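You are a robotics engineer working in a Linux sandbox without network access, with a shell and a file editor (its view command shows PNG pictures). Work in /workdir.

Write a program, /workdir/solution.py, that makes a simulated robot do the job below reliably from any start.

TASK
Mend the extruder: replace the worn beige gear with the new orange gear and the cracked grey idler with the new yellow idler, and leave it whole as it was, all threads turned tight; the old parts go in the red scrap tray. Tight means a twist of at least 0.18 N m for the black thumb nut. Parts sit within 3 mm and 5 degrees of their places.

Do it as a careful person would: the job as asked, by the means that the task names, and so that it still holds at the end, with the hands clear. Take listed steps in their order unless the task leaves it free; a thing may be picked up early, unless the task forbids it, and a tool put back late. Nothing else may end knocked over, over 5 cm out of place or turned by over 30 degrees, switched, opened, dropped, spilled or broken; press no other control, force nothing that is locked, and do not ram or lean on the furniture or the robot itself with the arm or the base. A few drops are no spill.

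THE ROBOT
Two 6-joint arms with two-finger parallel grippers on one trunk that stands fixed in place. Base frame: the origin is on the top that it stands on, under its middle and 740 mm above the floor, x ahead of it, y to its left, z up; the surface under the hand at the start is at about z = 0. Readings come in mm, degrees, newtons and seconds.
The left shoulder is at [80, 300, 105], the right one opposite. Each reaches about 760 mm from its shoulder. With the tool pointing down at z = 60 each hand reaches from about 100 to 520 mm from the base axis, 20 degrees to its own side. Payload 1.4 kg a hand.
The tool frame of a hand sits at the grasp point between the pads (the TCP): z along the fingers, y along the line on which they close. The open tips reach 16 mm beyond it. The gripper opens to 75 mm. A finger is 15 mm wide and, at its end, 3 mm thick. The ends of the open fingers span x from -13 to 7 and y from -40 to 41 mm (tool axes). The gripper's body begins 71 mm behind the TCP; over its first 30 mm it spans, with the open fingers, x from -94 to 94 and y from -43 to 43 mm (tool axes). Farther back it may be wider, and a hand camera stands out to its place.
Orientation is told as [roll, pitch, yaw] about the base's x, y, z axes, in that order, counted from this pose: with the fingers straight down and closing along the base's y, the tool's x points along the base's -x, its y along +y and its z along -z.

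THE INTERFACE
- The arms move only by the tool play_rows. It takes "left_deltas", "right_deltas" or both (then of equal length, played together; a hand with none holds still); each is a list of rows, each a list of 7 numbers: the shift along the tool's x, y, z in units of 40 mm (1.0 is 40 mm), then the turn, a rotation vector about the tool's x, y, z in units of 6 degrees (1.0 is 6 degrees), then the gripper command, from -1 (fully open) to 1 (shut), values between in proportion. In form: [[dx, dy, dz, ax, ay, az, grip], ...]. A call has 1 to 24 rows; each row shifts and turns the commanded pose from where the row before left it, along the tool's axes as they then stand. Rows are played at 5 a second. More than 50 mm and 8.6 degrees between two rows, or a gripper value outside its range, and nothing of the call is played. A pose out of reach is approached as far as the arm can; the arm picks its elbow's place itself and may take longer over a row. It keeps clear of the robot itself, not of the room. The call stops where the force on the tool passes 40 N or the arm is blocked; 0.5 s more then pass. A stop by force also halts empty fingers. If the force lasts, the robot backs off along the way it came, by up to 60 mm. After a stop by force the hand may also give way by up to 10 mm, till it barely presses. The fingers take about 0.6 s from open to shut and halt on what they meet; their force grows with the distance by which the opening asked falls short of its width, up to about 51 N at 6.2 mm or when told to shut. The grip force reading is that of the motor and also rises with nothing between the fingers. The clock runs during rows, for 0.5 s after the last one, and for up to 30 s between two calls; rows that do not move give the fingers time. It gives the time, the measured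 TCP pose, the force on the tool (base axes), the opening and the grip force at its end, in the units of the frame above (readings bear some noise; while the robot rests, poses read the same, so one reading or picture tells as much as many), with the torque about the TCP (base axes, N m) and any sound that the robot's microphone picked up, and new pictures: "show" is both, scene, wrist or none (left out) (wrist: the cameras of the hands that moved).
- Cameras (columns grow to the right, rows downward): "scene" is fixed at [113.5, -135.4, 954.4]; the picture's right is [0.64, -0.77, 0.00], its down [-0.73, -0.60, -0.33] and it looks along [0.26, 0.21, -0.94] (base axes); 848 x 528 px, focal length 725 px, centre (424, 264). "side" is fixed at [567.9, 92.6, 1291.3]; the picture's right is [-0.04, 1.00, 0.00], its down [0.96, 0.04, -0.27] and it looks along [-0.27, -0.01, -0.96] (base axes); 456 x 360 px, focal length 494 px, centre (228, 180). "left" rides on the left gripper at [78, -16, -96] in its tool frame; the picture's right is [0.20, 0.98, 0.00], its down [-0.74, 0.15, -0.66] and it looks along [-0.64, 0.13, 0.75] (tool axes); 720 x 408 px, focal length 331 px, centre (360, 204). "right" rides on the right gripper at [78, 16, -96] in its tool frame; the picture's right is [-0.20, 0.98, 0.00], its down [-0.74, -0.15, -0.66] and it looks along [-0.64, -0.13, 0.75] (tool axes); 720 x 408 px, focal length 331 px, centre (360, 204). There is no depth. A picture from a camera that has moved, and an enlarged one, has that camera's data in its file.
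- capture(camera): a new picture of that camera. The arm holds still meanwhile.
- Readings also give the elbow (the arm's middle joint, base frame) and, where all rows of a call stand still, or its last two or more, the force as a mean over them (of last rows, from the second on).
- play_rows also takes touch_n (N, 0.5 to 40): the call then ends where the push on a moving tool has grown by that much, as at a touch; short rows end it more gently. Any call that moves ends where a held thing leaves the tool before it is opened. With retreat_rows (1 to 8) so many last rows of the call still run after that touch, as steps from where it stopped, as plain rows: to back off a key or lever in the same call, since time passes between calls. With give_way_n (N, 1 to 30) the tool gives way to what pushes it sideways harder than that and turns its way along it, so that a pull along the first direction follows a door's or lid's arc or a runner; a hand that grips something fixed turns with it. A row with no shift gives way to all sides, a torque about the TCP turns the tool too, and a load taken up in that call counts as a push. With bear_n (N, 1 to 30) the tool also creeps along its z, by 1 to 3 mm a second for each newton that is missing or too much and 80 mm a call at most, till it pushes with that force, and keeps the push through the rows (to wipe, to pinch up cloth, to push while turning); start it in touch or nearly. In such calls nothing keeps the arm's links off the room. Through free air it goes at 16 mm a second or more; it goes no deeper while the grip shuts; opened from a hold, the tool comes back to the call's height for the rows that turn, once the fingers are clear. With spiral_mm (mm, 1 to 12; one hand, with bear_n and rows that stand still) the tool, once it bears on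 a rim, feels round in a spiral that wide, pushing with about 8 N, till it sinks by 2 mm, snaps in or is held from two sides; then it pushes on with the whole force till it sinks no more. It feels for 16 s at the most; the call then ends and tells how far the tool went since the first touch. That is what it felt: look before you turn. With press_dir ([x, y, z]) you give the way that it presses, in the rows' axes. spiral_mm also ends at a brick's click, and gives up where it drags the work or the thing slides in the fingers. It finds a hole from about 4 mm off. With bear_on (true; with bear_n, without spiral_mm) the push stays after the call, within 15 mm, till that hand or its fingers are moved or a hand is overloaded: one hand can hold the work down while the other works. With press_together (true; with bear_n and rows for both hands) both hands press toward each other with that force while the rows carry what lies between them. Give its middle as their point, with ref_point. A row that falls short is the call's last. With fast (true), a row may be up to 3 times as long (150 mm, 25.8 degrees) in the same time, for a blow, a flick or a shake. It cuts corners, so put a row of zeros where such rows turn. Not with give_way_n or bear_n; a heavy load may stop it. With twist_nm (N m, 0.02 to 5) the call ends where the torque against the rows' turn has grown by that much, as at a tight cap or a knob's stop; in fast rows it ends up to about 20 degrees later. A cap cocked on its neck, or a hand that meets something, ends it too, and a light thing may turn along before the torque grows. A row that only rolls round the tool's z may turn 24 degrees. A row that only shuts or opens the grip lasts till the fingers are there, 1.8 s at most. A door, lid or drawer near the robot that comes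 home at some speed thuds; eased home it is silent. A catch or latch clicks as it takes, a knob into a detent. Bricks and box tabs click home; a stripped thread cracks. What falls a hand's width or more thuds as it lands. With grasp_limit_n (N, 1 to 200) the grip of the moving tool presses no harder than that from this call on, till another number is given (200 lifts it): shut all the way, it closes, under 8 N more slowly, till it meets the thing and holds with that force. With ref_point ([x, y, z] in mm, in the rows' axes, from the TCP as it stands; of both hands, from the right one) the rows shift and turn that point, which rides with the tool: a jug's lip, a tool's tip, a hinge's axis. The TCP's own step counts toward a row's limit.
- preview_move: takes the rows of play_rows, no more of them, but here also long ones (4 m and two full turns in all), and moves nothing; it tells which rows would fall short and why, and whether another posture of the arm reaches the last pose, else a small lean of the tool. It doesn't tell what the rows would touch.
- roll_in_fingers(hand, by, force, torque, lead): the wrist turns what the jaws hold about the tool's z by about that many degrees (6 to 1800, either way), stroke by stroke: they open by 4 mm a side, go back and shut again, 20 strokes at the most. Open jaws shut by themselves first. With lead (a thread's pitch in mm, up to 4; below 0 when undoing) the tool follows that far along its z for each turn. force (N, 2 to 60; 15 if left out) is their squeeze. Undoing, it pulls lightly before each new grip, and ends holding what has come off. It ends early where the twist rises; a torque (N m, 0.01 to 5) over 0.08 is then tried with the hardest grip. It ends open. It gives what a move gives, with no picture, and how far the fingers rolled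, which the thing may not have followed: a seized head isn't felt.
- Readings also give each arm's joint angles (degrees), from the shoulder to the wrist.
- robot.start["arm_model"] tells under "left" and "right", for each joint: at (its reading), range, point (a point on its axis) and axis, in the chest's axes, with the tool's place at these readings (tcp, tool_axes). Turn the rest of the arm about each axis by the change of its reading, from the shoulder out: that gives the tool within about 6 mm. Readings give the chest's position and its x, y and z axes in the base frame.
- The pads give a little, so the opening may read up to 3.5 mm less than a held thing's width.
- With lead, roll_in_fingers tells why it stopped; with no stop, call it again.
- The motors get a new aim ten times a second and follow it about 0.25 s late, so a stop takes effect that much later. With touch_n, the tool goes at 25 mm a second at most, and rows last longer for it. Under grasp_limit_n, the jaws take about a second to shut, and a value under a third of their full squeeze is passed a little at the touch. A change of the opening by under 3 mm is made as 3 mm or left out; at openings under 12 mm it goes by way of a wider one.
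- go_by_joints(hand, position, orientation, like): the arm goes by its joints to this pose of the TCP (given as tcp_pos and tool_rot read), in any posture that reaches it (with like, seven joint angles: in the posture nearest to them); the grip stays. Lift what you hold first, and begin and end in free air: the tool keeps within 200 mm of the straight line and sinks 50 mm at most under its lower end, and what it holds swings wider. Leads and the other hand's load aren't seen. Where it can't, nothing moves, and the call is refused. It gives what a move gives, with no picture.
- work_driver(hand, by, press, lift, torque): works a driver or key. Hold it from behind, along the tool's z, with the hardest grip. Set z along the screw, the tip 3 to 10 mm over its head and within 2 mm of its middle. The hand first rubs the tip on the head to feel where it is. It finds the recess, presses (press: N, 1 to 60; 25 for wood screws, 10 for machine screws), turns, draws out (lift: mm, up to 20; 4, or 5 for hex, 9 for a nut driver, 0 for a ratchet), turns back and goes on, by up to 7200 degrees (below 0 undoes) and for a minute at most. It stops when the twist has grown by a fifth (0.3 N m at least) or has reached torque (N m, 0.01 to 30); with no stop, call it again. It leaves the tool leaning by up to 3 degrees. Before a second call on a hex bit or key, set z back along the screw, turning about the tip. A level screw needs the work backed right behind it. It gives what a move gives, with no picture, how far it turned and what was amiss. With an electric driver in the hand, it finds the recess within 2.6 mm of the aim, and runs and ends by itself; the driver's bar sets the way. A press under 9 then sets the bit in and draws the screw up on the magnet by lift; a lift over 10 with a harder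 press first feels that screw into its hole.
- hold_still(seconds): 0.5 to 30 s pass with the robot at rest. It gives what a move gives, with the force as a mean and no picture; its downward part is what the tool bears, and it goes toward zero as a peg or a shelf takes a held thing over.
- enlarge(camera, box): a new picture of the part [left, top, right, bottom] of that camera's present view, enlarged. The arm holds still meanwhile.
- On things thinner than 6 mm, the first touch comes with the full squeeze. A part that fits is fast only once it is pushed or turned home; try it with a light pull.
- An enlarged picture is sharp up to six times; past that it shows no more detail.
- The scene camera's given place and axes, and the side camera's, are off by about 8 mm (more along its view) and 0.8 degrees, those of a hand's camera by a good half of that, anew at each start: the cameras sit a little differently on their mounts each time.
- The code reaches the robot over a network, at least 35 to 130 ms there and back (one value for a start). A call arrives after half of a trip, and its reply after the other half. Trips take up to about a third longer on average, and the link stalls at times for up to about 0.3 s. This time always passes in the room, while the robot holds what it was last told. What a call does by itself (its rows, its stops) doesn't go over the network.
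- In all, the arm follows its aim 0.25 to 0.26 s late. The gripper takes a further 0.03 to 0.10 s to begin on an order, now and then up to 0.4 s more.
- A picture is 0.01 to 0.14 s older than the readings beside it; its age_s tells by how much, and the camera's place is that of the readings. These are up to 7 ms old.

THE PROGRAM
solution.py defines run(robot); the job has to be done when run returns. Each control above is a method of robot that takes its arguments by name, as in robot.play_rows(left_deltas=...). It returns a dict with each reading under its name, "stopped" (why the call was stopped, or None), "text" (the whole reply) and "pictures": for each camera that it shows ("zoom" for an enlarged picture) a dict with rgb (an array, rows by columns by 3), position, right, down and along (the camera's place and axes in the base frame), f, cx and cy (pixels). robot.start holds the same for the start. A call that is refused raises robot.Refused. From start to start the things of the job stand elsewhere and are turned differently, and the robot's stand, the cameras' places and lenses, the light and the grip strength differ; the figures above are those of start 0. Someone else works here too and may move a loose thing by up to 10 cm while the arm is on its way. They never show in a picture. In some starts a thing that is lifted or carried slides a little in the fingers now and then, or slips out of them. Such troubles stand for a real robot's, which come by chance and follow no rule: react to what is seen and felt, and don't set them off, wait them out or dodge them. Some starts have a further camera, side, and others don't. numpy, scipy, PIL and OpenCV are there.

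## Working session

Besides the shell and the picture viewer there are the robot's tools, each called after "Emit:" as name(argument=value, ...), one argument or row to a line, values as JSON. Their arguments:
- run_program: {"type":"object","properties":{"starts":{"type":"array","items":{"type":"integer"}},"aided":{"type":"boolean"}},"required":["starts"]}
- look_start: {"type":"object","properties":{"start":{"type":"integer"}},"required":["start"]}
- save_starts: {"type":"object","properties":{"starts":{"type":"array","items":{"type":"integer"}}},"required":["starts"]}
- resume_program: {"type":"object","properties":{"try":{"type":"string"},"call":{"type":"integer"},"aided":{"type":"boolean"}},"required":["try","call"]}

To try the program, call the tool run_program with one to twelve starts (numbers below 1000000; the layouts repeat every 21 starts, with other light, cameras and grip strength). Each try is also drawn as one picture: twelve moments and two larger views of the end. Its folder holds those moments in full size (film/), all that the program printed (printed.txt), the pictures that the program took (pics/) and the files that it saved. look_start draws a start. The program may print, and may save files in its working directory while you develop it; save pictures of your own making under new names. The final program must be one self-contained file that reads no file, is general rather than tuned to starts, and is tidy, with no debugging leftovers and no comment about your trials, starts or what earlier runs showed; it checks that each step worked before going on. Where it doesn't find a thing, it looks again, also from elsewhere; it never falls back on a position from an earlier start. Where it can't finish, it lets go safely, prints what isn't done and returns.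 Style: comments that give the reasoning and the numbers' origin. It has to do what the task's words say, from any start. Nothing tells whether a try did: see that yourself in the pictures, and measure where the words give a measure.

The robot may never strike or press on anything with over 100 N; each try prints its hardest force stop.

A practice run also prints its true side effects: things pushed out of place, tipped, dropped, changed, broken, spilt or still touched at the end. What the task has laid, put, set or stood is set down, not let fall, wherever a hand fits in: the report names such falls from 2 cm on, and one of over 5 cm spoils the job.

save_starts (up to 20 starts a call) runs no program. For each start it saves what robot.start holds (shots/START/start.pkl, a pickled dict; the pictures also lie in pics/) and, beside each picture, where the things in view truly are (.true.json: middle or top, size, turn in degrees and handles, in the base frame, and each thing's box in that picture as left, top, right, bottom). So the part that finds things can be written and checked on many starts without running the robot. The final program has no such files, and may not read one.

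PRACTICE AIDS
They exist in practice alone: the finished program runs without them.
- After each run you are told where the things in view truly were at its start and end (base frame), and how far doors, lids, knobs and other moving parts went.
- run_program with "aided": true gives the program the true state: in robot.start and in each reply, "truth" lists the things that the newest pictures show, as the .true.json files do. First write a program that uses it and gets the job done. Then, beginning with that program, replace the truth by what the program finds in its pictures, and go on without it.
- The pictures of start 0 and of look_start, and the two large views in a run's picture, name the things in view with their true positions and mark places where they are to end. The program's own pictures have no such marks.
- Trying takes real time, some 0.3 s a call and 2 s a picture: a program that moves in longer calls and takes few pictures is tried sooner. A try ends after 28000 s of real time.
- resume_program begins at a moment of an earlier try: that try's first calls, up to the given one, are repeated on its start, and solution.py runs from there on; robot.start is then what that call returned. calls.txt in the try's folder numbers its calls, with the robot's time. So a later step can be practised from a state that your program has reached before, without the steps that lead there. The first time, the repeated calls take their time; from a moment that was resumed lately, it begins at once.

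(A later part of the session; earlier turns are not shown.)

```bash
cd /workdir && cat src/parts.py && cat src/dbg.py && cat off.py && cat src/exp.py
```

```text
from see import *  # DEV


# ------------------------------------------------------------------------------------------------
# The things of the job, measured from pictures. The extruder's origin is on the table under its
# shaft, with y toward the idler's pins. A loose part has these axes too, and its origin on its
# underside.
# ------------------------------------------------------------------------------------------------

def both(make):
    return [make(side) for side in (-1, 1)]


FRAME = [box(GREY, (-50, 50), (-78, 58), (0, 5), 0.5, step=4),
         *[cylinder(BLACK, x, y, 4.25, (5, 7), weight=0.6) for x in (-43, 43) for y in (-70.5, 50.5)],
         *[box(METAL, (-36, 36), y, (5, 44), 1, 0.4, 4) for y in ((38, 46), (-68, -60))],
         box(METAL, (-21, 21), (-56, -14), (10, 44), weight=0),                     # motor
         box(TEAL, (-38, 38), (-70, 48), (44, 54), 2, step=3),                      # deck
         cylinder(METAL, 0, -35, 11, (55, 65), weight=0),                           # pinion
         cylinder(TEAL, 0, -54, 5, (54, 80), weight=0.5),                           # post
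         *both(lambda side: cylinder(TEAL, 24 * side, 30, 6, (54, 67), weight=0.5)),
         *both(lambda side: cylinder(METAL, 24 * side, 30, 3, (67, 92), 0.8)),      # pins
         cylinder(METAL, 0, 0, 4, (54, 80)), cylinder(METAL, 0, 0, 3, (80, 101), 0.5)]

TRAY = [box(RED, (-84, 84), (-49, 49), (0, 24), 2, step=5)]
TRAY_WALLS = Shape(([*both(lambda side: box(RED, sorted((78 * side, 84 * side)), (-49, 49), (0, 24))),
                     *both(lambda side: box(RED, (-84, 84), sorted((43 * side, 49 * side)), (0, 24)))], (0, 0, 0)))
TRAY_FLOOR = 4.0


TOOTH = 360 / 34   # degrees from one of the gear's teeth to the next
HUB = [cylinder(METAL, 0, 0, 9.9, (10.6, 24)), cylinder(METAL, 0, 0, 7, (0, 2), weight=0), hole(0, 0, 24, 4.2, 4.2)]


def gear_solids(colour):
    """As it looks from afar, where the teeth blur into a rim."""
    return [cylinder(colour, 0, 0, 26, (2, 10.6)), *HUB]


def toothed_solids(colour):
    tooth = [[(23.5, -1.5, z), (27, -0.53, z), (27, 0.53, z), (23.5, 1.5, z)] for z in (2, 10.6)]
    teeth = [prism(colour, *apply(spin(k * TOOTH), tooth), step=1.5, sides=False) for k in range(34)]
    return [cylinder(colour, 0, 0, 24, (2, 10.6), weight=0), *HUB, *teeth]


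def idler_solids(colour):
    """The roller turns between two tabs. The top shows its axle, and the underside has wider countersinks."""
    return [box(colour, (-33, 33), (-8, 8), (0, 13), 1.2, step=2),
            *[box(colour, (-4.3, 4.3), (-13.7, -7), z, 0.4, step=1.5) for z in ((0, 2.5), (10.5, 13))],
            cylinder(METAL, 0, -10, 8, (3, 10), weight=0.7), hole(0, -10, 13, 2.4, 0, 2),
            *both(lambda side: hole(24 * side, 0, 13, 3.7, 4.3, 2))]


COVER = [box(TEAL, (-14, 14), (-60, 20), (0, 8), 1, step=2), box(TEAL, (-32, 32), (20, 40), (0, 8), 1, step=2),
         hole(0, 0, 8, 3.7, 3.5), *both(lambda side: hole(24 * side, 30, 8, 3.8, 4.6, 2))]

NUT = [cylinder(BLACK, 0, 0, 12.7, (4, 13)), cylinder(BLACK, 0, 0, 7, (0, 4)), hole(0, 0, 13, 3.45, 3.5, 2)]
PITCH = 1.0    # the stud is an M6
THREAD = 5.5   # how high over its seat the nut stands where the thread begins

# A finger's outline in the tool's axes: z, how far it reaches back along x, and its thickness.
FINGER = [(16, -6.7, 2.3), (13, -9.7, 3.0), (4, -19.1, 4.7), (-6, -27.2, 6.15), (-18, -37.1, 10.1),
          (-30, -46.7, 15.3), (-42, -82, 20.2), (-52, -95, 24.3)]


def hand_shape(opening, *more):
    """The fingers and their slide, which is what the hand's camera sees of it."""
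    solids = [box(BLACK, (-97, 7), (-62, 62), (-110, -54), weight=0, step=12), *more]
    for side in (-1, 1):
        levels = [oblong((back, 6.2), side * (opening / 2 + np.array([0.04 * (16 - z), thick])), z)
                  for z, back, thick in FINGER]
        solids += [prism(BLACK, low, high, step=1.5, ends=high is levels[0])
                   for high, low in zip(levels, levels[1:])]
    return Shape((solids, (0, 0, 0)))


@lru_cache
def whole_hand(opening):
    """With the camera and the wrist, for keeping clear of things."""
    return hand_shape(min(opening, 75), box(BLACK, (-94, 97), (-43, 43), (-116, -71), step=5),
                      box(BLACK, (-90, 2), (-46, 46), (-230, -110), step=10))
import pickle, time
np.set_printoptions(suppress=True,precision=2,linewidth=200)
_LOG=open('log.txt','w'); _N=[0]; QUIET=[False]
def _f(a): return f'{a:.2f}' if isinstance(a,(float,np.floating)) else str(a)
def say(*a):
    print(*map(_f,a),file=_LOG,flush=True)
def extra(reply):
    return ' | '.join(l for l in reply['text'].split('\n') if l and not l.startswith(('time','left_','right_','chest','left j','right j','truth','picture')))[:700]
def keep(bench,look):
    _N[0]+=1; look.n=_N[0]
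    say('LOOK',look.n,'t',bench.arm.reply.get('time'),'tcp',bench.arm.tool[:3,3])
    pickle.dump(dict(views=[(v.rgb.astype(np.uint8),v.f,v.centre,v.mat) for v in look.views],q=look.q,opening=bench.arm.opening,camera=bench.camera(look),mount=bench.mount,
        extruder=bench.extruder,stack=[p.name for p in bench.stack],held=bench.held and bench.held.name,in_hand=bench.in_hand,poses={p.name:p.pose for p in bench.parts},error=bench.arm.error.copy()),open(f'look{look.n:03d}.pkl','wb'))
def shown(look,part,shape,fit,others):
    if QUIET[0]: return
    say('  fit',getattr(look,'n',0),part.name if part else 'extruder',f'q {fit.quality:.2f} n {fit.samples:.0f} match {fit.match:.2f} area {fit.area:.0f}',nudge_between(fit.guess,fit.pose,fit.pivot))
    best=look.__dict__.setdefault('best',{}); k=part.name if part else 'extruder'
    if k not in best or fit.quality>best[k][0]: best[k]=(fit.quality,fit.pose)
    pickle.dump(best,open(f'fits{getattr(look,"n",0):03d}.pkl','wb'))
import os, copy
class Counted:
    def __init__(s,robot,n): s.r=robot; s.n=n; s.start=robot.start; s.Refused=robot.Refused
    def __getattr__(s,name):
        f=getattr(s.r,name)
        def g(**k):
            j=_JOB[0]
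            if not j.arm.holding: _CARRIED[0]=0
            if name=='play_rows' and DROPS and j.arm.holding and j.bench.held.name==DROPS[0][0] and not j.arm.reply.get('dropped'):
                rows=k['left_deltas']; _CARRIED[0]+=len(rows)
                if _CARRIED[0]>=DROPS[0][1]:
                    rows=[list(r) for r in rows[:max(len(rows)-(_CARRIED[0]-DROPS[0][1])+2,1)]]
                    g_=1-2*min(j.arm.opening+10,75)/75
                    if len(DROPS[0])>2:
                        r=f(left_deltas=rows); s.n+=1; a=copy.copy(j.arm); a.note(r); a.take_aim(a.q); j.arm.holding=False
                        a.play([np.array([a.q[0],-15,110,80,90,0])]); a.play([np.array([0,-15,110,80,90,DROPS[0][2]]),np.array([0,-15,110,80,175,DROPS[0][2]]),np.array([0,10,130,40,175,DROPS[0][2]])])
                        j.arm.holding=True; rows=[[0]*6+[g_]]; back=a
                    else: back=None
                    for r in rows[-3:]: r[6]=g_
                    f(left_deltas=rows+[[0]*6+[g_]]*2*(len(rows)<22)); r=f(left_deltas=[[0]*6+[1]]*3); s.n+=2
                    say('DROPPED',DROPS.pop(0),'tcp',j.arm.tool_at(np.array(r['left_joint angles'])[JOINTS])[:3,3]); _CARRIED[0]=0
                    if back:
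                        j.arm.holding=back.holding=False; back.grip=1; back.play([np.array([0,-15,110,80,175,0]),np.array([0,-15,110,80,90,0])]); r=back.reply; j.arm.holding=True
                    r['stopped']='left the tool'; return r
            r=f(**k); s.n+=1
            for t in r.get('truth') or []:
                if any(w in t['name'] for w in ('gear','idler','cover','black thumb')) and t.get('tilt'): say('  truth',t['name'],t.get('centre'),t.get('yaw'),t.get('tilt'))
            return r
        return g
def checkpoint(job):
    n=job.robot.n; b=job.bench; a=job.arm
    names=lambda ps:[p.name for p in ps]
    d=dict(n=n,N=_N[0],job={k:v for k,v in job.__dict__.items() if isinstance(v,(int,float,bool,np.ndarray,tuple))},
           arm={k:v for k,v in a.__dict__.items() if k not in('robot','chain','reply')},reply={k:v for k,v in a.reply.items() if k!='pictures'},chain=a.chain.__dict__,
           bench={k:v for k,v in b.__dict__.items() if isinstance(v,(np.ndarray,type(None),int,float)) and k not in('held','fallen')},fallen=names(b.fallen),
           stack=names(b.stack),held=b.held and b.held.name,parts={p.name:{k:v for k,v in p.__dict__.items() if k in('pose','astray','seat','tumbled','not_at','overturned')} for p in b.parts+[b.tray]})
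    pickle.dump(d,open(f'ck{n}.pkl','wb')); say('CHECKPOINT call',n,'t',a.reply.get('time'),'stack',d['stack'],'held',d['held'],'real',time.time()-_T0)
_T0=time.time()
RESUME=None
DROPS=[]
RANDOM=0
_JOB=[None]; _CARRIED=[0]
def restore(job):
    robot=job.robot; n=0; _JOB[0]=job
    if RESUME:
        d=pickle.load(open(RESUME,'rb')); n=d['n']; _N[0]=d['N']; b=job.bench
        job.__dict__.update(d['job']); job.arm.__dict__.update(d['arm']); job.arm.reply=d['reply']; b.__dict__.update(d['bench'])
        by={p.name:p for p in b.parts+[b.tray]}
        for k,v in d['parts'].items(): by[k].__dict__.update(v)
        b.stack=[by[k] for k in d['stack']]; b.held=d['held'] and by[d['held']]; f=d.get('fallen') or []; b.fallen=[by[k] for k in ([f] if isinstance(f,str) else f)]
        if b.off_mat is None: b.off_mat=0*b.room; b.votes=1.0*(b.room>0); b.paper=b.leaflets<0
    if RANDOM:
        rng=np.random.default_rng(int(abs(robot.start['left_tcp_pos'][0])*10+abs(robot.start['left_tcp_pos'][2])*1000)+RANDOM)
        order=['thumb nut','cover','old idler','old gear','new gear','new idler','cover','thumb nut']
        DROPS[:]=[(order[k],int(rng.integers(14,55))) for k in sorted(rng.choice(7,4,replace=False))]
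        if 50<=RANDOM<100: DROPS[:]=[(order[k],int(r+rng.integers(1,12))) for k,r in enumerate((9,11,13,20))]
        if RANDOM>=100: DROPS[:]=[(order[k],24,int(rng.integers(-100,100))) for k in (2,3,4,5,6)]
        say('PLAN',DROPS)
    job.robot=job.arm.robot=job.bench.robot=Counted(robot,n)
    if RESUME and job.bench.held and not job.arm.holding: job.attempt(job.recover)
    return job
_run=run
def run(robot):
    if RESUME:
        class P:
            start=pickle.load(open(os.path.dirname(RESUME)+'/start.pkl','rb')); Refused=robot.Refused
            def __getattr__(s,k): return getattr(robot,k)
        r=P()
    else: r=robot
    pickle.dump(dict(r.start),open('start.pkl','wb'))
    _run(r)
import sys,pickle,os
sys.path.insert(0,'/workdir'); os.chdir('/tmp')
import solution as S, numpy as np
from solution import *
def load(ck):
    S.RESUME='/workdir/runs/'+ck
    class R:
        start=pickle.load(open(os.path.dirname(S.RESUME)+'/start.pkl','rb')); Refused=KeyError
    return S.restore(Job(R()))
def draw_map(b,name='/workdir/v/map.png'):
    im=np.zeros(b.CELLS+(3,),np.uint8); im[...,0]=np.clip(b.room*3,0,255); im[...,2]=(b.leaflets<0)*255; im[...,1]=(b.room>0)*60
    im=cv2.resize(im[::-1,::-1],None,fx=4,fy=4,interpolation=cv2.INTER_NEAREST)
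    px=lambda p:(int((b.CELLS[1]-1-(p[1]-b.CORNER[1])/b.CELL)*4),int((b.CELLS[0]-1-(p[0]-b.CORNER[0])/b.CELL)*4))
    for sh,T in [(p.shape,p.pose) for p in b.parts+[b.tray] if p.pose is not None]+[(b.assembly(),b.extruder)]:
        for p in apply(T,sh.points): cv2.circle(im,px(p),0,(255,255,255))
    for p in ((0,0),(60,300)): cv2.circle(im,px(p),5,(0,255,0))
    cv2.imwrite(name,im)
import glob
def cks(run): return sorted((f.split('runs/')[1] for f in glob.glob(f'/workdir/runs/{run}/ck*')),key=lambda s:int(s.split('ck')[-1][:-4]))
def look_of(run,n):
    d=pickle.load(open(f'/workdir/runs/{run}/look{n:03d}.pkl','rb'))
    V=[View(dict(rgb=rgb,f=f,cx=c[0]+.5,cy=c[1]+.5),mat) for rgb,f,c,mat in d['views']]
    l=Look(V[0],d['q'],d['opening']); l.views=V; return l
QUIET[0]=True
Arm.nearness_to_body=lambda s,T:0
def job_at(run,n):
    """job restored from a look file (map drawn from the first survey)"""
    S.RESUME=None
    class R:
        start=pickle.load(open(f'/workdir/runs/{run}/start.pkl','rb')); Refused=KeyError
    j=Job(R()); b=j.bench; d=pickle.load(open(f'/workdir/runs/{run}/look{n:03d}.pkl','rb')); P={p.name:p for p in b.parts}
    b.mount=d['mount']; b.extruder=d['extruder']; j.arm.error=d['error']
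    looks=[look_of(run,k) for k in range(2,8)]; b.draw_map(looks); b.tray.pose=levelled(j.best_sight(looks,b.tray)[1].pose); QUIET[0]=True
    b.stack=[P[k] for k in d['stack']]; b.held=P.get(d['held']); b.in_hand=d['in_hand']
    for k,v in d['poses'].items(): P[k].pose=v
    j.arm.q=d['q']; j.arm.take_aim(d['q']); return j
_restore=restore
def restore(job):
    job=_restore(job); n=len(job.bench.stack); count=[0]
    _step=job.step
    def step():
        count[0]+=1
        if count[0]>9: raise SystemExit
        _step()
    job.step=step
    return job
```

```bash
cd /workdir && cat src/bench.py
```

```text
from arm import *  # DEV


# ------------------------------------------------------------------------------------------------
# What is where on the bench, as the hand's camera finds it
# ------------------------------------------------------------------------------------------------

def grasp(y, tips, yaw, x=0.0):
    """The tool in a part's axes, pointing down, with the fingertips (16 mm past the TCP) at that height."""
    return pose((x, y, tips + 16)) @ spin(yaw) @ pose(R=DOWN)


class Part:
    """seat: its place in the extruder. entry: how far over the seat it meets the stud or the pins.
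    grasps: (tool pose, width held, cost). A round part may lie and be held at any yaw.
    Costs only rank choices: a unit is about as bad as a millimetre less room, or a degree nearer a joint's limit."""

    def __init__(self, name, solids, colour, seat=(0, 0, 0), entry=0, grasps=(), is_round=False):
        self.name, self.solids, self.colour, self.shape = name, solids, colour, Shape((solids, (0, 0, 0)))
        self.seat, self.entry, self.grasps, self.is_round = pose(seat), entry, grasps, is_round
        self.radius = np.linalg.norm((self.shape.points - self.shape.middle)[:, :2], axis=1).max()
        self.turned_over = nudged(np.eye(4), np.r_[0 * X, 180 * Y], solids[0].edges[:, 0, 2].mean() * Z)
        # The tilts at which it can lie, each with the range from which it topples there.
        self.rests = {0: (0, 35), 90: (75, 105), 180: (150, 180)}
        self.stands = 0        # how high over its seat it stands when it has been put on
        self.toothed = None    # a finer shape, for enlarged pictures
        self.pose = None       # where it was last seen lying loose
        self.tumbled = False   # it may not be upright
        self.not_at = []       # where it was looked for in vain
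        self.overturned = []   # the poses in which it was laid down other than upright
        self.astray = False    # it is on the extruder, but has to come off again

    def height(self, extruder, found):
        return (found - extruder @ self.seat)[2, 3]

    def sits_wrong(self, extruder, found):
        """Caught on something it stands too high; upside down, the nut's rim stands 4 mm too low."""
        return not -2.5 < self.height(extruder, found) - self.stands < 2


def gear(name, colour):
    grasps = [(grasp(0, 12.5, -90), 20, 0), (grasp(0, 2.3, -90), 53, 8)]   # by the hub, by the rim
    part = Part(name, gear_solids(colour), colour, (0, 0, 55), 46, grasps, True)
    part.toothed = Shape((toothed_solids(colour), (0, 0, 0)))
    part.rests = {0: (0, 68), 142: (110, 150), 180: (170, 180)}   # at 142 it lies on its hub and its rim
    return part


def idler(name, colour):
    # By its ends the fingers stay clear of the gear's hub, and a push goes evenly onto both pins.
    grasps = [(grasp(0, 3, -90), 66, 0), (grasp(0, 3, 90), 66, 1)]
    grasps += [(grasp(0, 3, yaw, x), 16, 4) for yaw, x in ((0, 17), (180, -17))]
    return Part(name, idler_solids(colour), colour, (0, 30, 67), 25, grasps)


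def cover():
    # By the stem near the holes, by an arm of the bar, or by the stem's end for turning it over.
    grasps = [(grasp(9, 1.5, -90), 28, 0), (grasp(-12, 1.5, 90), 28, 2)]
    grasps += [(grasp(30, 1.5, yaw, x), 20, 12) for yaw, x in ((0, 24), (180, -24))]
    grasps += [(grasp(-46, -1, yaw), 28, 12) for yaw in (-90, 90)]
    part = Part('cover', COVER, TEAL, (0, 0, 80), 21, grasps)
    part.rests = {0: (0, 75), 180: (150, 180)}   # it is too thin to stand on edge
    return part


def thumb_nut():
    part = Part('thumb nut', NUT, BLACK, (0, 0, 88), 13, [(grasp(0, 3, -90), 25.4, 0)], True)
    part.stands, part.rests = THREAD, {0: (0, 60), 90: (80, 105), 180: (150, 180)}
    return part


class Look:
    """Views from one place, with the camera's pose and the hand as it stands in them."""

    def __init__(self, view, q, opening):
        self.views, self.q, self.hand = [view], q.copy(), hand_shape(opening)


class Bench:
    CELL, CORNER, CELLS = 5.0, np.array([-100.0, -350.0]), (180, 240)   # the map of the table
    PIVOT = np.array([0.0, 0.0, 75.0])   # the extruder's pose matters most round its shaft

    def __init__(self, robot, arm):
        self.robot, self.arm = robot, arm
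        picture = robot.start['pictures']['left']
        axes = Rotation.from_matrix(np.array([picture[k] for k in ('right', 'down', 'along')]).T)
        self.mount = inv(tool_reading(robot.start)) @ pose(picture['position'], axes.as_matrix())
        self.mat = 110 * MAT_COLOUR
        self.nut, self.cover = thumb_nut(), cover()
        self.old_gear, self.new_gear = gear('old gear', BEIGE), gear('new gear', ORANGE)
        self.old_idler, self.new_idler = idler('old idler', GREY), idler('new idler', YELLOW)
        self.tray = Part('scrap tray', TRAY, RED)
        self.parts = [self.nut, self.cover, self.old_gear, self.new_gear, self.old_idler, self.new_idler]
        self.old = [self.old_idler, self.old_gear]
        self.whole = [self.new_gear, self.new_idler, self.cover, self.nut]
        self.stack = [self.old_gear, self.old_idler, self.cover, self.nut]   # what sits on the extruder
        self.held, self.in_hand = None, None
        self.fallen = []   # a part that has slipped out of the fingers, once for each try at it that is left
        self.extruder, self.doubt = None, None
        self.cells = np.dstack([*np.indices(self.CELLS) * self.CELL + self.CORNER[:, None, None], np.zeros(self.CELLS)])
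        self.votes, self.paper = np.zeros(self.CELLS), np.zeros(self.CELLS, bool)   # for bare mat; under a leaflet
        self.room = self.leaflets = self.off_mat = None

    # --- taking pictures

    def look(self, close_on=None):
        """A picture, and an enlarged one round the given points of the room."""
        view = View(self.robot.capture(camera='left')['pictures']['left'], self.mat)
        self.mat = view.mat
        look = Look(view, self.arm.q, self.arm.opening)
        if close_on is not None:
            uv = view.project(apply(inv(self.camera(look)), close_on))
            size = view.size * np.clip((1.25 * np.ptp(uv, axis=0) / view.size).max(), 0.33, 0.6)
            corner = np.clip((uv.min(0) + uv.max(0) - size) / 2, 0, view.size - size)
            box = [int(v) for v in (*corner, *(corner + size))]
            look.views.append(View(self.robot.enlarge(camera='left', box=box)['pictures']['zoom'], self.mat))
        keep(self, look)  # DEV
        return look

    def camera(self, look):
        return self.arm.tool_at(look.q) @ self.mount

    def assembly(self, but=None):
        return Shape((FRAME, (0, 0, 0)), *[(part.solids, part.seat[:3, 3]) for part in self.stack if part is not but])

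    def others(self, look, but):
        """What may stand before or behind the thing `but`, in the camera's axes."""
        scene = [(look.hand, inv(self.mount))]
        if self.held and self.held is not but:
            scene.append((self.held.shape, inv(self.mount) @ self.in_hand))
        if but is not None and self.extruder is not None:
            scene.append((self.assembly(but), inv(self.camera(look)) @ self.extruder))
        return scene

    def fit(self, look, part, guess, spread):
        """Fits a part, or with None the extruder. Poses are in the room's axes."""
        shape, camera = part.shape if part else self.assembly(), self.camera(look)
        others = self.others(look, part)
        sights = [(view, shape, others) for view in look.views]
        if part and part.toothed and len(sights) > 1:
            sights[1] = (look.views[1], part.toothed, others)
            fits = [Fit(sights, inv(camera) @ guess @ spin(phase * TOOTH / 4), [*spread[:5], TOOTH / 6])
                    for phase in (0, -1, 1, 2)]
            fit = max(fits, key=lambda f: f.quality)
        else:
            fit = Fit(sights, inv(camera) @ guess, spread, None if part else self.PIVOT)
        fit.match, fit.area = colour_match(look.views[0], shape, fit.pose, part.colour if part else TEAL, others)
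        shown(look, part, shape, fit, others)  # DEV
        fit.pose = camera @ fit.pose
        return fit

    def fit_loose(self, look, part, guess, spread):
        """What has fallen may be upside down. Only its holes or its neck show that, a tenth of its edges."""
        fit = self.fit(look, part, guess, spread)
        if not part.tumbled:
            return fit
        over = self.fit(look, part, fit.pose @ part.turned_over, spread)
        fit = max(fit, self.fit(look, part, over.pose @ part.turned_over, spread), key=lambda f: f.quality)
        # The share of edges found would favour the side that has fewer, so it is those found less those missed.
        return over if (over.quality - 0.5) * over.samples > (fit.quality - 0.47) * fit.samples else fit

    # --- calibration

    def calibrate_camera(self):
        """The camera sits up to 9 mm off its told place; the open fingers show where it is."""
        look = self.look()
        fit = Fit([(look.views[0], look.hand, [])], inv(self.mount), [5, 4, 5, 0.25, 0.25, 0.25], self.mount[:3, 3])
        say('mount', nudge_between(inv(self.mount), fit.pose, self.mount[:3, 3]), fit.quality)  # DEV
        if fit.quality > 0.6:
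            self.mount = inv(fit.pose)
        return fit.quality > 0.6

    def learn(self, look, fit):
        """The extruder is screwed down level, so each sight of it tells of the joints' errors (Kalman filter)."""
        seen = inv(self.camera(look)) @ fit.pose
        if self.extruder is None:
            self.extruder = levelled(fit.pose)
            self.extruder[2, 3] = 0
            # Standard deviations of the joints' errors (2 to 6 degrees in all), the sags and the extruder's pose.
            self.doubt = np.diag(np.array([1, 2, 2, 2, 2, 2, 0.7, 0.7, 40, 40, 2, 0.2, 0.2, 15]) ** 2)

        def expected(x):
            camera = self.arm.tool_at(look.q, self.arm.error + x[:8]) @ self.mount
            return nudge_between(seen, inv(camera) @ nudged(self.extruder, x[8:]), self.PIVOT)

        x = np.zeros(14)
        for _ in range(2):
            miss = expected(x)
            J = np.array([expected(x + 0.01 * e) - miss for e in np.eye(14)]).T * 100
            # Besides the picture's noise there is about 0.25 degrees of play in each joint.
            noise = np.linalg.inv(fit.information + 1e-3 * np.eye(6)) + 0.25 ** 2 * J[:, :6] @ J[:, :6].T
            noise += np.diag([0.7, 0.7, 0.7, 0.3, 0.3, 0.3]) ** 2
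            gain = self.doubt @ J.T @ np.linalg.inv(J @ self.doubt @ J.T + noise)
            x = gain @ (J @ x - miss)
        say('  learn', expected(np.zeros(14)), '->', self.arm.error + x[:8], self.extruder[:3, 3])  # DEV
        self.arm.error += x[:8]
        self.extruder = nudged(self.extruder, x[8:])
        self.doubt = (np.eye(14) - gain @ J) @ self.doubt
        return self.camera(look) @ seen

    def see_extruder(self, look, spread=(3, 3, 3, 0.8, 0.8, 0.8)):
        """The extruder's pose as it shows from here, which is what counts for a move from here."""
        for widen in (1, 3):
            fit = self.fit(look, None, self.extruder, widen * np.array(spread))
            if fit.quality > 0.4 and fit.samples > 45:
                return self.learn(look, fit)
        return None

    def see_seated(self, look, part, extruder):
        """A part's pose on the stud or the pins, which leave it free to stay high; None if it isn't there."""
        spread = [0.5, 0.5, 2, 1, 1, 0.01 if part.is_round else 1]
        fits = [self.fit(look, part, extruder @ raised(part.seat, height), spread) for height in (0, 4, 8)]
        fit = max(fits, key=lambda f: f.quality)
        return fit.pose if fit.quality > 0.45 and (fit.match > 0.5 or part.colour in (GREY, BEIGE)) else None

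    def is_bare(self, look, points):
        """Is all that shows of the table under these points, and 4 mm round them, bare mat?"""
        view, p = look.views[0], np.concatenate([points * [1, 1, 0] + 4 * way for way in (X, Y, -X, -Y)])
        p = apply(inv(self.camera(look)), p)
        p = p[view.holds(view.project(p))]
        p = p[np.isinf(first_hit(self.others(look, None), p / p[:, 2:], 4.0)[0])]
        return (view.colour_at(view.project(p)) != MAT).sum() <= 0.02 * len(p)

    # --- finding things

    def guesses(self, look, part, patches, blob):
        """Poses in which a part (None: the extruder) would make that blob, the likeliest first."""
        view, camera, shape = look.views[0], self.camera(look), part.shape if part else self.assembly()
        corners, tumbled = np.array([blob.min(0), blob.max(0)]), part and part.tumbled

        def at_height(uv, height):
            ray = camera[:3, :3] @ view.rays(uv)
            return camera[:3, 3] + ray * (height - camera[2, 3]) / min(ray[2], -0.05)

        # What has fallen may lie any way up, and on the extruder's deck or on its parts as well.
        tilts = [0 * X]
        if tumbled and part.is_round:
            tilts = [tilt * X for tilt in sorted({30, 60, 90, *part.rests})]
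        elif tumbled:
            tilts += [tilt * axis for tilt in (30, 60, 90) for axis in (X, -X, Y, -Y)]
        floors = [4] + [floor for floor in (55, 80) if tumbled
                        and np.linalg.norm((at_height(blob.mean(0), floor) - self.extruder[:3, 3])[:2]) < 90]
        ranked = []
        for floor, tilt, yaw in product(floors, tilts, range(0, 360, 15)):
            if yaw and part and part.is_round and not tilt.any():
                continue
            T = spin(yaw) @ pose(R=rotvec(tilt)) @ pose(-shape.middle)
            height = floor - apply(T, shape.points)[:, 2].min()
            shift = patches.overlap(shape, inv(camera) @ pose(at_height(blob.mean(0), height)) @ T, corners)[1]
            T = pose(at_height(blob.mean(0) + shift, height)) @ T
            ranked.append((patches.overlap(shape, inv(camera) @ T, corners)[0], T))
        return [(T, corners) for share, T in sorted(ranked, key=lambda r: -r[0])[:16 if tumbled else 4] if share > 0.3]

    def likelihood(self, look, part, T, near):
        """A weight for a match. What has fallen could pass for many a corner of something else, so it counts most
        where it shows whole, lies as it can on a flat top, and covers what was bare mat rather than a leaflet."""
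        view, seen = look.views[0], inv(self.camera(look)) @ T
        if part is None:   # the leaflet has drawings of the extruder, but only the thing itself has mat round its foot
            around = apply(seen, box(MAT, (-62, 62), (-90, 70), (0, 1)).edges[:, 0])
            return min(0.4 + 2 * (view.colour_at(view.project(around)) == MAT).mean(), 1.0)
        weight = 1.0 if near else 0.8 ** sum(np.linalg.norm((T[:3, 3] - spot)[:2]) < 25 for spot in part.not_at)
        if part.tumbled:
            points = apply(T, part.shape.points)
            weight *= view.holds(view.project(apply(seen, part.shape.points))).mean() ** 2
            leans = min(abs(tilt_of(T) - rest) for rest in part.rests) > 20 or np.ptp(points[:, 2]) > 58
            weight *= (0.75 if leans else 1) * (0.85 + 0.15 * (self.from_map(self.room, points) > 0).mean())
            weight *= 1 - 0.5 * (self.from_map(self.leaflets, points) < 0).mean()
        return weight

    def detect(self, look, part, near=False):
        """The best match for a part (None: the extruder) in the picture, or only near where it was: (score, fit)."""
        view, camera = look.views[0], self.camera(look)
        shape, colour = (part.shape, part.colour) if part else (self.assembly(), TEAL)
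        loose = [(p.shape, inv(camera) @ p.pose) for p in self.parts if p is not part and p.pose is not None]
        patches = Patches(view, colour, self.others(look, part) + loose)
        size = np.prod(np.ptp(shape.points, axis=0)[:2])
        guesses = [(part.pose, np.zeros((0, 2)))] if near else []
        for blob in patches.blobs():
            ray = camera[:3, :3] @ view.rays(blob.mean(0))
            depth = (shape.middle[2] - camera[2, 3]) / min(ray[2], -0.05)
            middle = camera[:3, 3] + depth * ray
            # A blob has to be of about the part's size, if half hidden or merged with its like, and within reach.
            if (0.15 < len(blob) * (depth / view.f) ** 2 / size < 3
                    and np.linalg.norm(middle - self.arm.chain.base) < 620
                    and (not near or np.linalg.norm((middle - part.pose[:3, 3])[:2]) < 200)
                    and (not part or self.from_map(self.off_mat, middle) < 120)):   # the floor may have any colour
                guesses += self.guesses(look, part, patches, blob)
        found = []
        for T, corners in guesses:
            fit = self.fit(look, part, T, [7, 7, 10, 12, 12, 8] if part else [7, 7, 10, 3, 3, 8])
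            seen = inv(camera) @ fit.pose
            in_view = min(1, fit.area * (apply(seen, shape.middle)[2] / view.f) ** 2 / (0.3 * size))
            score = fit.quality * patches.overlap(shape, seen, corners)[0] * in_view
            found.append((score * self.likelihood(look, part, fit.pose, near), fit))
        return max(found, key=lambda f: f[0], default=(0, None))

    # --- the map

    def laid_flat(self, look):
        """The colour that the picture shows for each cell of the map, or -1."""
        view, p = look.views[0], apply(inv(self.camera(look)), self.cells)
        shows = view.holds(view.project(p)) & (p[..., 2] > 50)
        shows[shows] = np.isinf(first_hit(self.others(look, None), p[shows] / p[shows][:, 2:], 3.0)[0])
        return np.where(shows, view.colour_at(view.project(p)).astype(int), -1)

    def draw_map(self, looks):
        """From a survey: how far each spot is from anything but bare mat, from the leaflets, and outside the mat."""
        def distance(mask):
            return cv2.distanceTransform(mask.astype(np.uint8), cv2.DIST_L2, 5) * self.CELL

        def larger_than(mask, area):
            labels = cv2.connectedComponents(mask.astype(np.uint8))[1]
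            return (labels > 0) & (np.bincount(labels.ravel())[labels] * self.CELL ** 2 > area)

        colours = np.array([self.laid_flat(look) for look in looks])
        votes = np.select([colours == MAT, colours >= 0], [1.5, -1]).sum(0)
        self.votes = np.where(votes == 0, self.votes, votes)
        bare = cv2.medianBlur((self.votes > 0).astype(np.uint8), 3)
        for colour in colours:
            # Paper is a pale patch that, with its drawings filled in, is larger than any pale thing that lies flat.
            pale = closed(larger_than(closed(np.isin(colour, (WHITE, BEIGE)), 3), 5000), 25)
            pale &= ~np.isin(colour, (MAT, WOOD, RED)) & (bare == 0)
            self.paper |= larger_than(opened(closed(pale, 3), 7), 35000)
        self.room = distance(bare)
        self.off_mat = distance(cv2.fillConvexPoly(0 * bare, cv2.convexHull(cv2.findNonZero(bare)), 1) == 0)
        self.leaflets = distance(~self.paper) - distance(self.paper)

    def from_map(self, table, points):
        cells = np.clip(np.round((points[..., :2] - self.CORNER) / self.CELL).astype(int), 0, np.array(self.CELLS) - 1)
        return table[cells[..., 0], cells[..., 1]]
```

```bash
cd /workdir && grep -nE "CHECKPOINT|TROUBLE|^grasp|^aside|down on|in hand" runs/058_start84/log.txt | awk -F: '$1>0' | sed -n '60,150p' | cut -c1-190
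```

```text
812:grasp cover 0.00 [ 0.   9.  17.5] lean 0.00 tool 0.00
824:grasp cover 157.49 [ 0.   -9.98 -9.87] lean 172.50 tool 7.50
847:  in hand cover 0.76 [11.37  0.13  9.05] [-178.95   -0.79   12.7 ]
848:CHECKPOINT call 521 t 802.60 stack ['new gear', 'new idler'] held cover real 763.55
849:aside cover 98.13 [409.77 150.39  13.43] 25.33 tilt 174.88 tool 3.17 4157
864:CHECKPOINT call 534 t 825.20 stack ['new gear', 'new idler'] held None real 785.17
903:down on cover 0.47 [410.28 149.65   2.55] [ 66.35 175.08]
908:down on, closer 0.89 [410.05 150.18   2.32] 176.97
909:grasp cover 153.76 [  0.     4.78 -10.26] lean 165.00 tool 15.00
943:  in hand cover 0.77 [ 6.18 -0.01  9.85] [   0.   -163.73   -0.47]
944:CHECKPOINT call 566 t 871.70 stack ['new gear', 'new idler'] held cover real 821.70
946:aside cover 101.23 [103.96  94.9   11.79] 74.87 tilt 174.96 tool 11.27 4575
959:CHECKPOINT call 582 t 892.60 stack ['new gear', 'new idler'] held None real 846.98
984:down on cover 0.67 [102.76  94.92   1.13] [-120.3     0.86]
989:down on, closer 0.90 [102.88  94.99   1.12] 0.85
990:grasp cover 7.00 [ -0.  -12.   17.5] lean 0.00 tool 0.00
1013:  in hand cover 0.86 [-12.57   0.02  17.99] [  0.55  -1.12 179.53]
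1014:CHECKPOINT call 608 t 925.50 stack ['new gear', 'new idler'] held cover real 875.09
1015:aside cover 8.27 [176.7  140.15   3.51] 120.31 tilt 5.00 tool 4.70 4256
1030:CHECKPOINT call 621 t 946.30 stack ['new gear', 'new idler'] held None real 896.31
1043:down on cover 0.82 [173.57 141.59  -2.93] [120.08   3.25]
1044:grasp cover 7.00 [  0.  -12.   17.5] lean 0.00 tool 0.00
1067:  in hand cover 0.73 [-10.75   0.    17.65] [ -0.57   0.1  179.82]
1068:CHECKPOINT call 648 t 981.10 stack ['new gear', 'new idler'] held cover real 923.65
1069:aside cover 8.26 [176.09 139.81   5.23] 120.25 tilt 5.00 tool 4.64 4282
1084:CHECKPOINT call 661 t 999.70 stack ['new gear', 'new idler'] held None real 943.22
1097:down on cover 0.81 [178.46 141.37  -2.93] [120.44   3.43]
1098:grasp cover 7.00 [  0.  -12.   17.5] lean 0.00 tool 0.00
1121:  in hand cover 0.73 [-10.1   -0.04  17.71] [   0.6    -0.77 -179.98]
1122:CHECKPOINT call 688 t 1034.00 stack ['new gear', 'new idler'] held cover real 972.35
1123:aside cover 8.26 [176.1  139.8    5.23] 120.29 tilt 5.00 tool 4.64 4288
1138:CHECKPOINT call 701 t 1052.40 stack ['new gear', 'new idler'] held None real 992.38
1151:down on cover 0.83 [177.22 141.44  -3.2 ] [120.18   3.6 ]
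1152:grasp cover 7.00 [ -0.  -12.   17.5] lean 0.00 tool 0.00
1175:  in hand cover 0.77 [-10.55  -0.02  23.24] [  3.28   0.02 179.94]
1176:CHECKPOINT call 728 t 1086.70 stack ['new gear', 'new idler'] held cover real 1021.49
1177:aside cover 8.04 [176.7  140.16   3.49] 120.25 tilt 5.00 tool 2.91 4307
1192:CHECKPOINT call 740 t 1104.90 stack ['new gear', 'new idler'] held None real 1042.81
1205:down on cover 0.85 [175.02 141.5   -2.53] [120.43   2.8 ]
1206:grasp cover 7.00 [ -0.  -12.   17.5] lean 0.00 tool 0.00
1229:  in hand cover 0.73 [-10.97  -0.01  17.67] [ -1.34  -0.   179.87]
1230:CHECKPOINT call 767 t 1139.40 stack ['new gear', 'new idler'] held cover real 1072.50
1231:aside cover 8.20 [176.09 139.81   5.23] 120.25 tilt 5.00 tool 4.15 4281
1246:CHECKPOINT call 780 t 1157.80 stack ['new gear', 'new idler'] held None real 1091.87
1259:down on cover 0.84 [176.61 142.09  -2.05] [120.63   2.64]
1260:grasp cover 7.00 [  0.  -12.   17.5] lean 0.00 tool 0.00
1283:  in hand cover 0.72 [-10.94  -0.02  17.64] [ -0.73  -0.1  179.97]
1284:CHECKPOINT call 808 t 1192.30 stack ['new gear', 'new idler'] held cover real 1118.96
1285:aside cover 8.25 [176.09 139.81   5.23] 120.24 tilt 5.00 tool 4.54 4284
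1300:CHECKPOINT call 821 t 1210.80 stack ['new gear', 'new idler'] held None real 1139.97
1313:down on cover 0.85 [179.04 142.97  -0.42] [120.11   1.67]
1314:grasp cover 7.00 [ -0.  -12.   17.5] lean 0.00 tool 0.00
1333:  in hand cover 0.68 [-10.87   0.    17.66] [ -0.68  -0.15 179.77]
1334:CHECKPOINT call 846 t 1242.40 stack ['new gear', 'new idler'] held cover real 1165.73
1335:aside cover 8.25 [176.09 139.81   5.23] 120.24 tilt 5.00 tool 4.57 4287
1350:CHECKPOINT call 859 t 1261.20 stack ['new gear', 'new idler'] held None real 1186.64
1363:down on cover 0.83 [176.89 142.51  -3.27] [120.45   3.34]
1364:grasp cover 7.00 [  0.  -12.   17.5] lean 0.00 tool 0.00
1387:  in hand cover 0.74 [-10.88  -0.02  21.47] [  1.57   0.08 179.98]
1388:CHECKPOINT call 886 t 1295.90 stack ['new gear', 'new idler'] held cover real 1214.09
1389:aside cover 8.18 [176.7  140.16   3.49] 120.24 tilt 5.00 tool 4.00 4294
1404:CHECKPOINT call 899 t 1314.20 stack ['new gear', 'new idler'] held None real 1239.85
1417:down on cover 0.83 [173.95 141.54  -3.17] [120.35   3.35]
1418:grasp cover 7.00 [  0.  -12.   17.5] lean 0.00 tool 0.00
1441:  in hand cover 0.75 [-11.01  -0.02  17.55] [ -0.88   0.07 179.69]
1442:CHECKPOINT call 926 t 1348.40 stack ['new gear', 'new idler'] held cover real 1270.90
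1443:aside cover 8.24 [176.09 139.81   5.23] 120.25 tilt 5.00 tool 4.44 4283
1458:CHECKPOINT call 939 t 1366.20 stack ['new gear', 'new idler'] held None real 1291.27
1471:down on cover 0.83 [177.8  143.16  -1.47] [120.06   2.9 ]
1472:grasp cover 7.00 [ -0.  -12.   17.5] lean 0.00 tool 0.00
1491:  in hand cover 0.72 [-11.45  -0.    17.59] [ -0.83  -0.24 179.82]
1492:CHECKPOINT call 964 t 1398.10 stack ['new gear', 'new idler'] held cover real 1319.17
1493:aside cover 8.24 [176.09 139.81   5.23] 120.24 tilt 5.00 tool 4.47 4281
1508:CHECKPOINT call 977 t 1415.70 stack ['new gear', 'new idler'] held None real 1339.12
1521:down on cover 0.83 [177.76 143.32  -2.56] [120.44   3.23]
1522:grasp cover 7.00 [  0.  -12.   17.5] lean 0.00 tool 0.00
1545:  in hand cover 0.70 [-10.32  -0.04  17.62] [ -0.76  -0.01 179.9 ]
1546:CHECKPOINT call 1004 t 1450.00 stack ['new gear', 'new idler'] held cover real 1370.49
1547:aside cover 8.25 [176.09 139.81   5.23] 120.25 tilt 5.00 tool 4.52 4289
1562:CHECKPOINT call 1017 t 1468.40 stack ['new gear', 'new idler'] held None real 1391.51
1575:down on cover 0.82 [177.6  141.59  -2.65] [120.51   3.01]
1576:grasp cover 7.00 [ -0.  -12.   17.5] lean 0.00 tool 0.00
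1599:  in hand cover 0.72 [-11.09   0.    17.58] [ -1.11   0.14 179.73]
1600:CHECKPOINT call 1044 t 1502.50 stack ['new gear', 'new idler'] held cover real 1421.04
1601:aside cover 8.22 [176.09 139.81   5.23] 120.26 tilt 5.00 tool 4.29 4282
1616:CHECKPOINT call 1057 t 1521.00 stack ['new gear', 'new idler'] held None real 1440.59
1629:down on cover 0.83 [176.92 143.16  -3.04] [120.25   3.3 ]
1630:grasp cover 7.00 [ -0.  -12.   17.5] lean 0.00 tool 0.00
1653:  in hand cover 0.69 [-10.75  -0.04  17.34] [   0.52   -0.09 -179.91]
1654:CHECKPOINT call 1084 t 1555.40 stack ['new gear', 'new idler'] held cover real 1469.56
1655:aside cover 8.26 [176.09 139.8    5.23] 120.25 tilt 5.00 tool 4.67 4283
```

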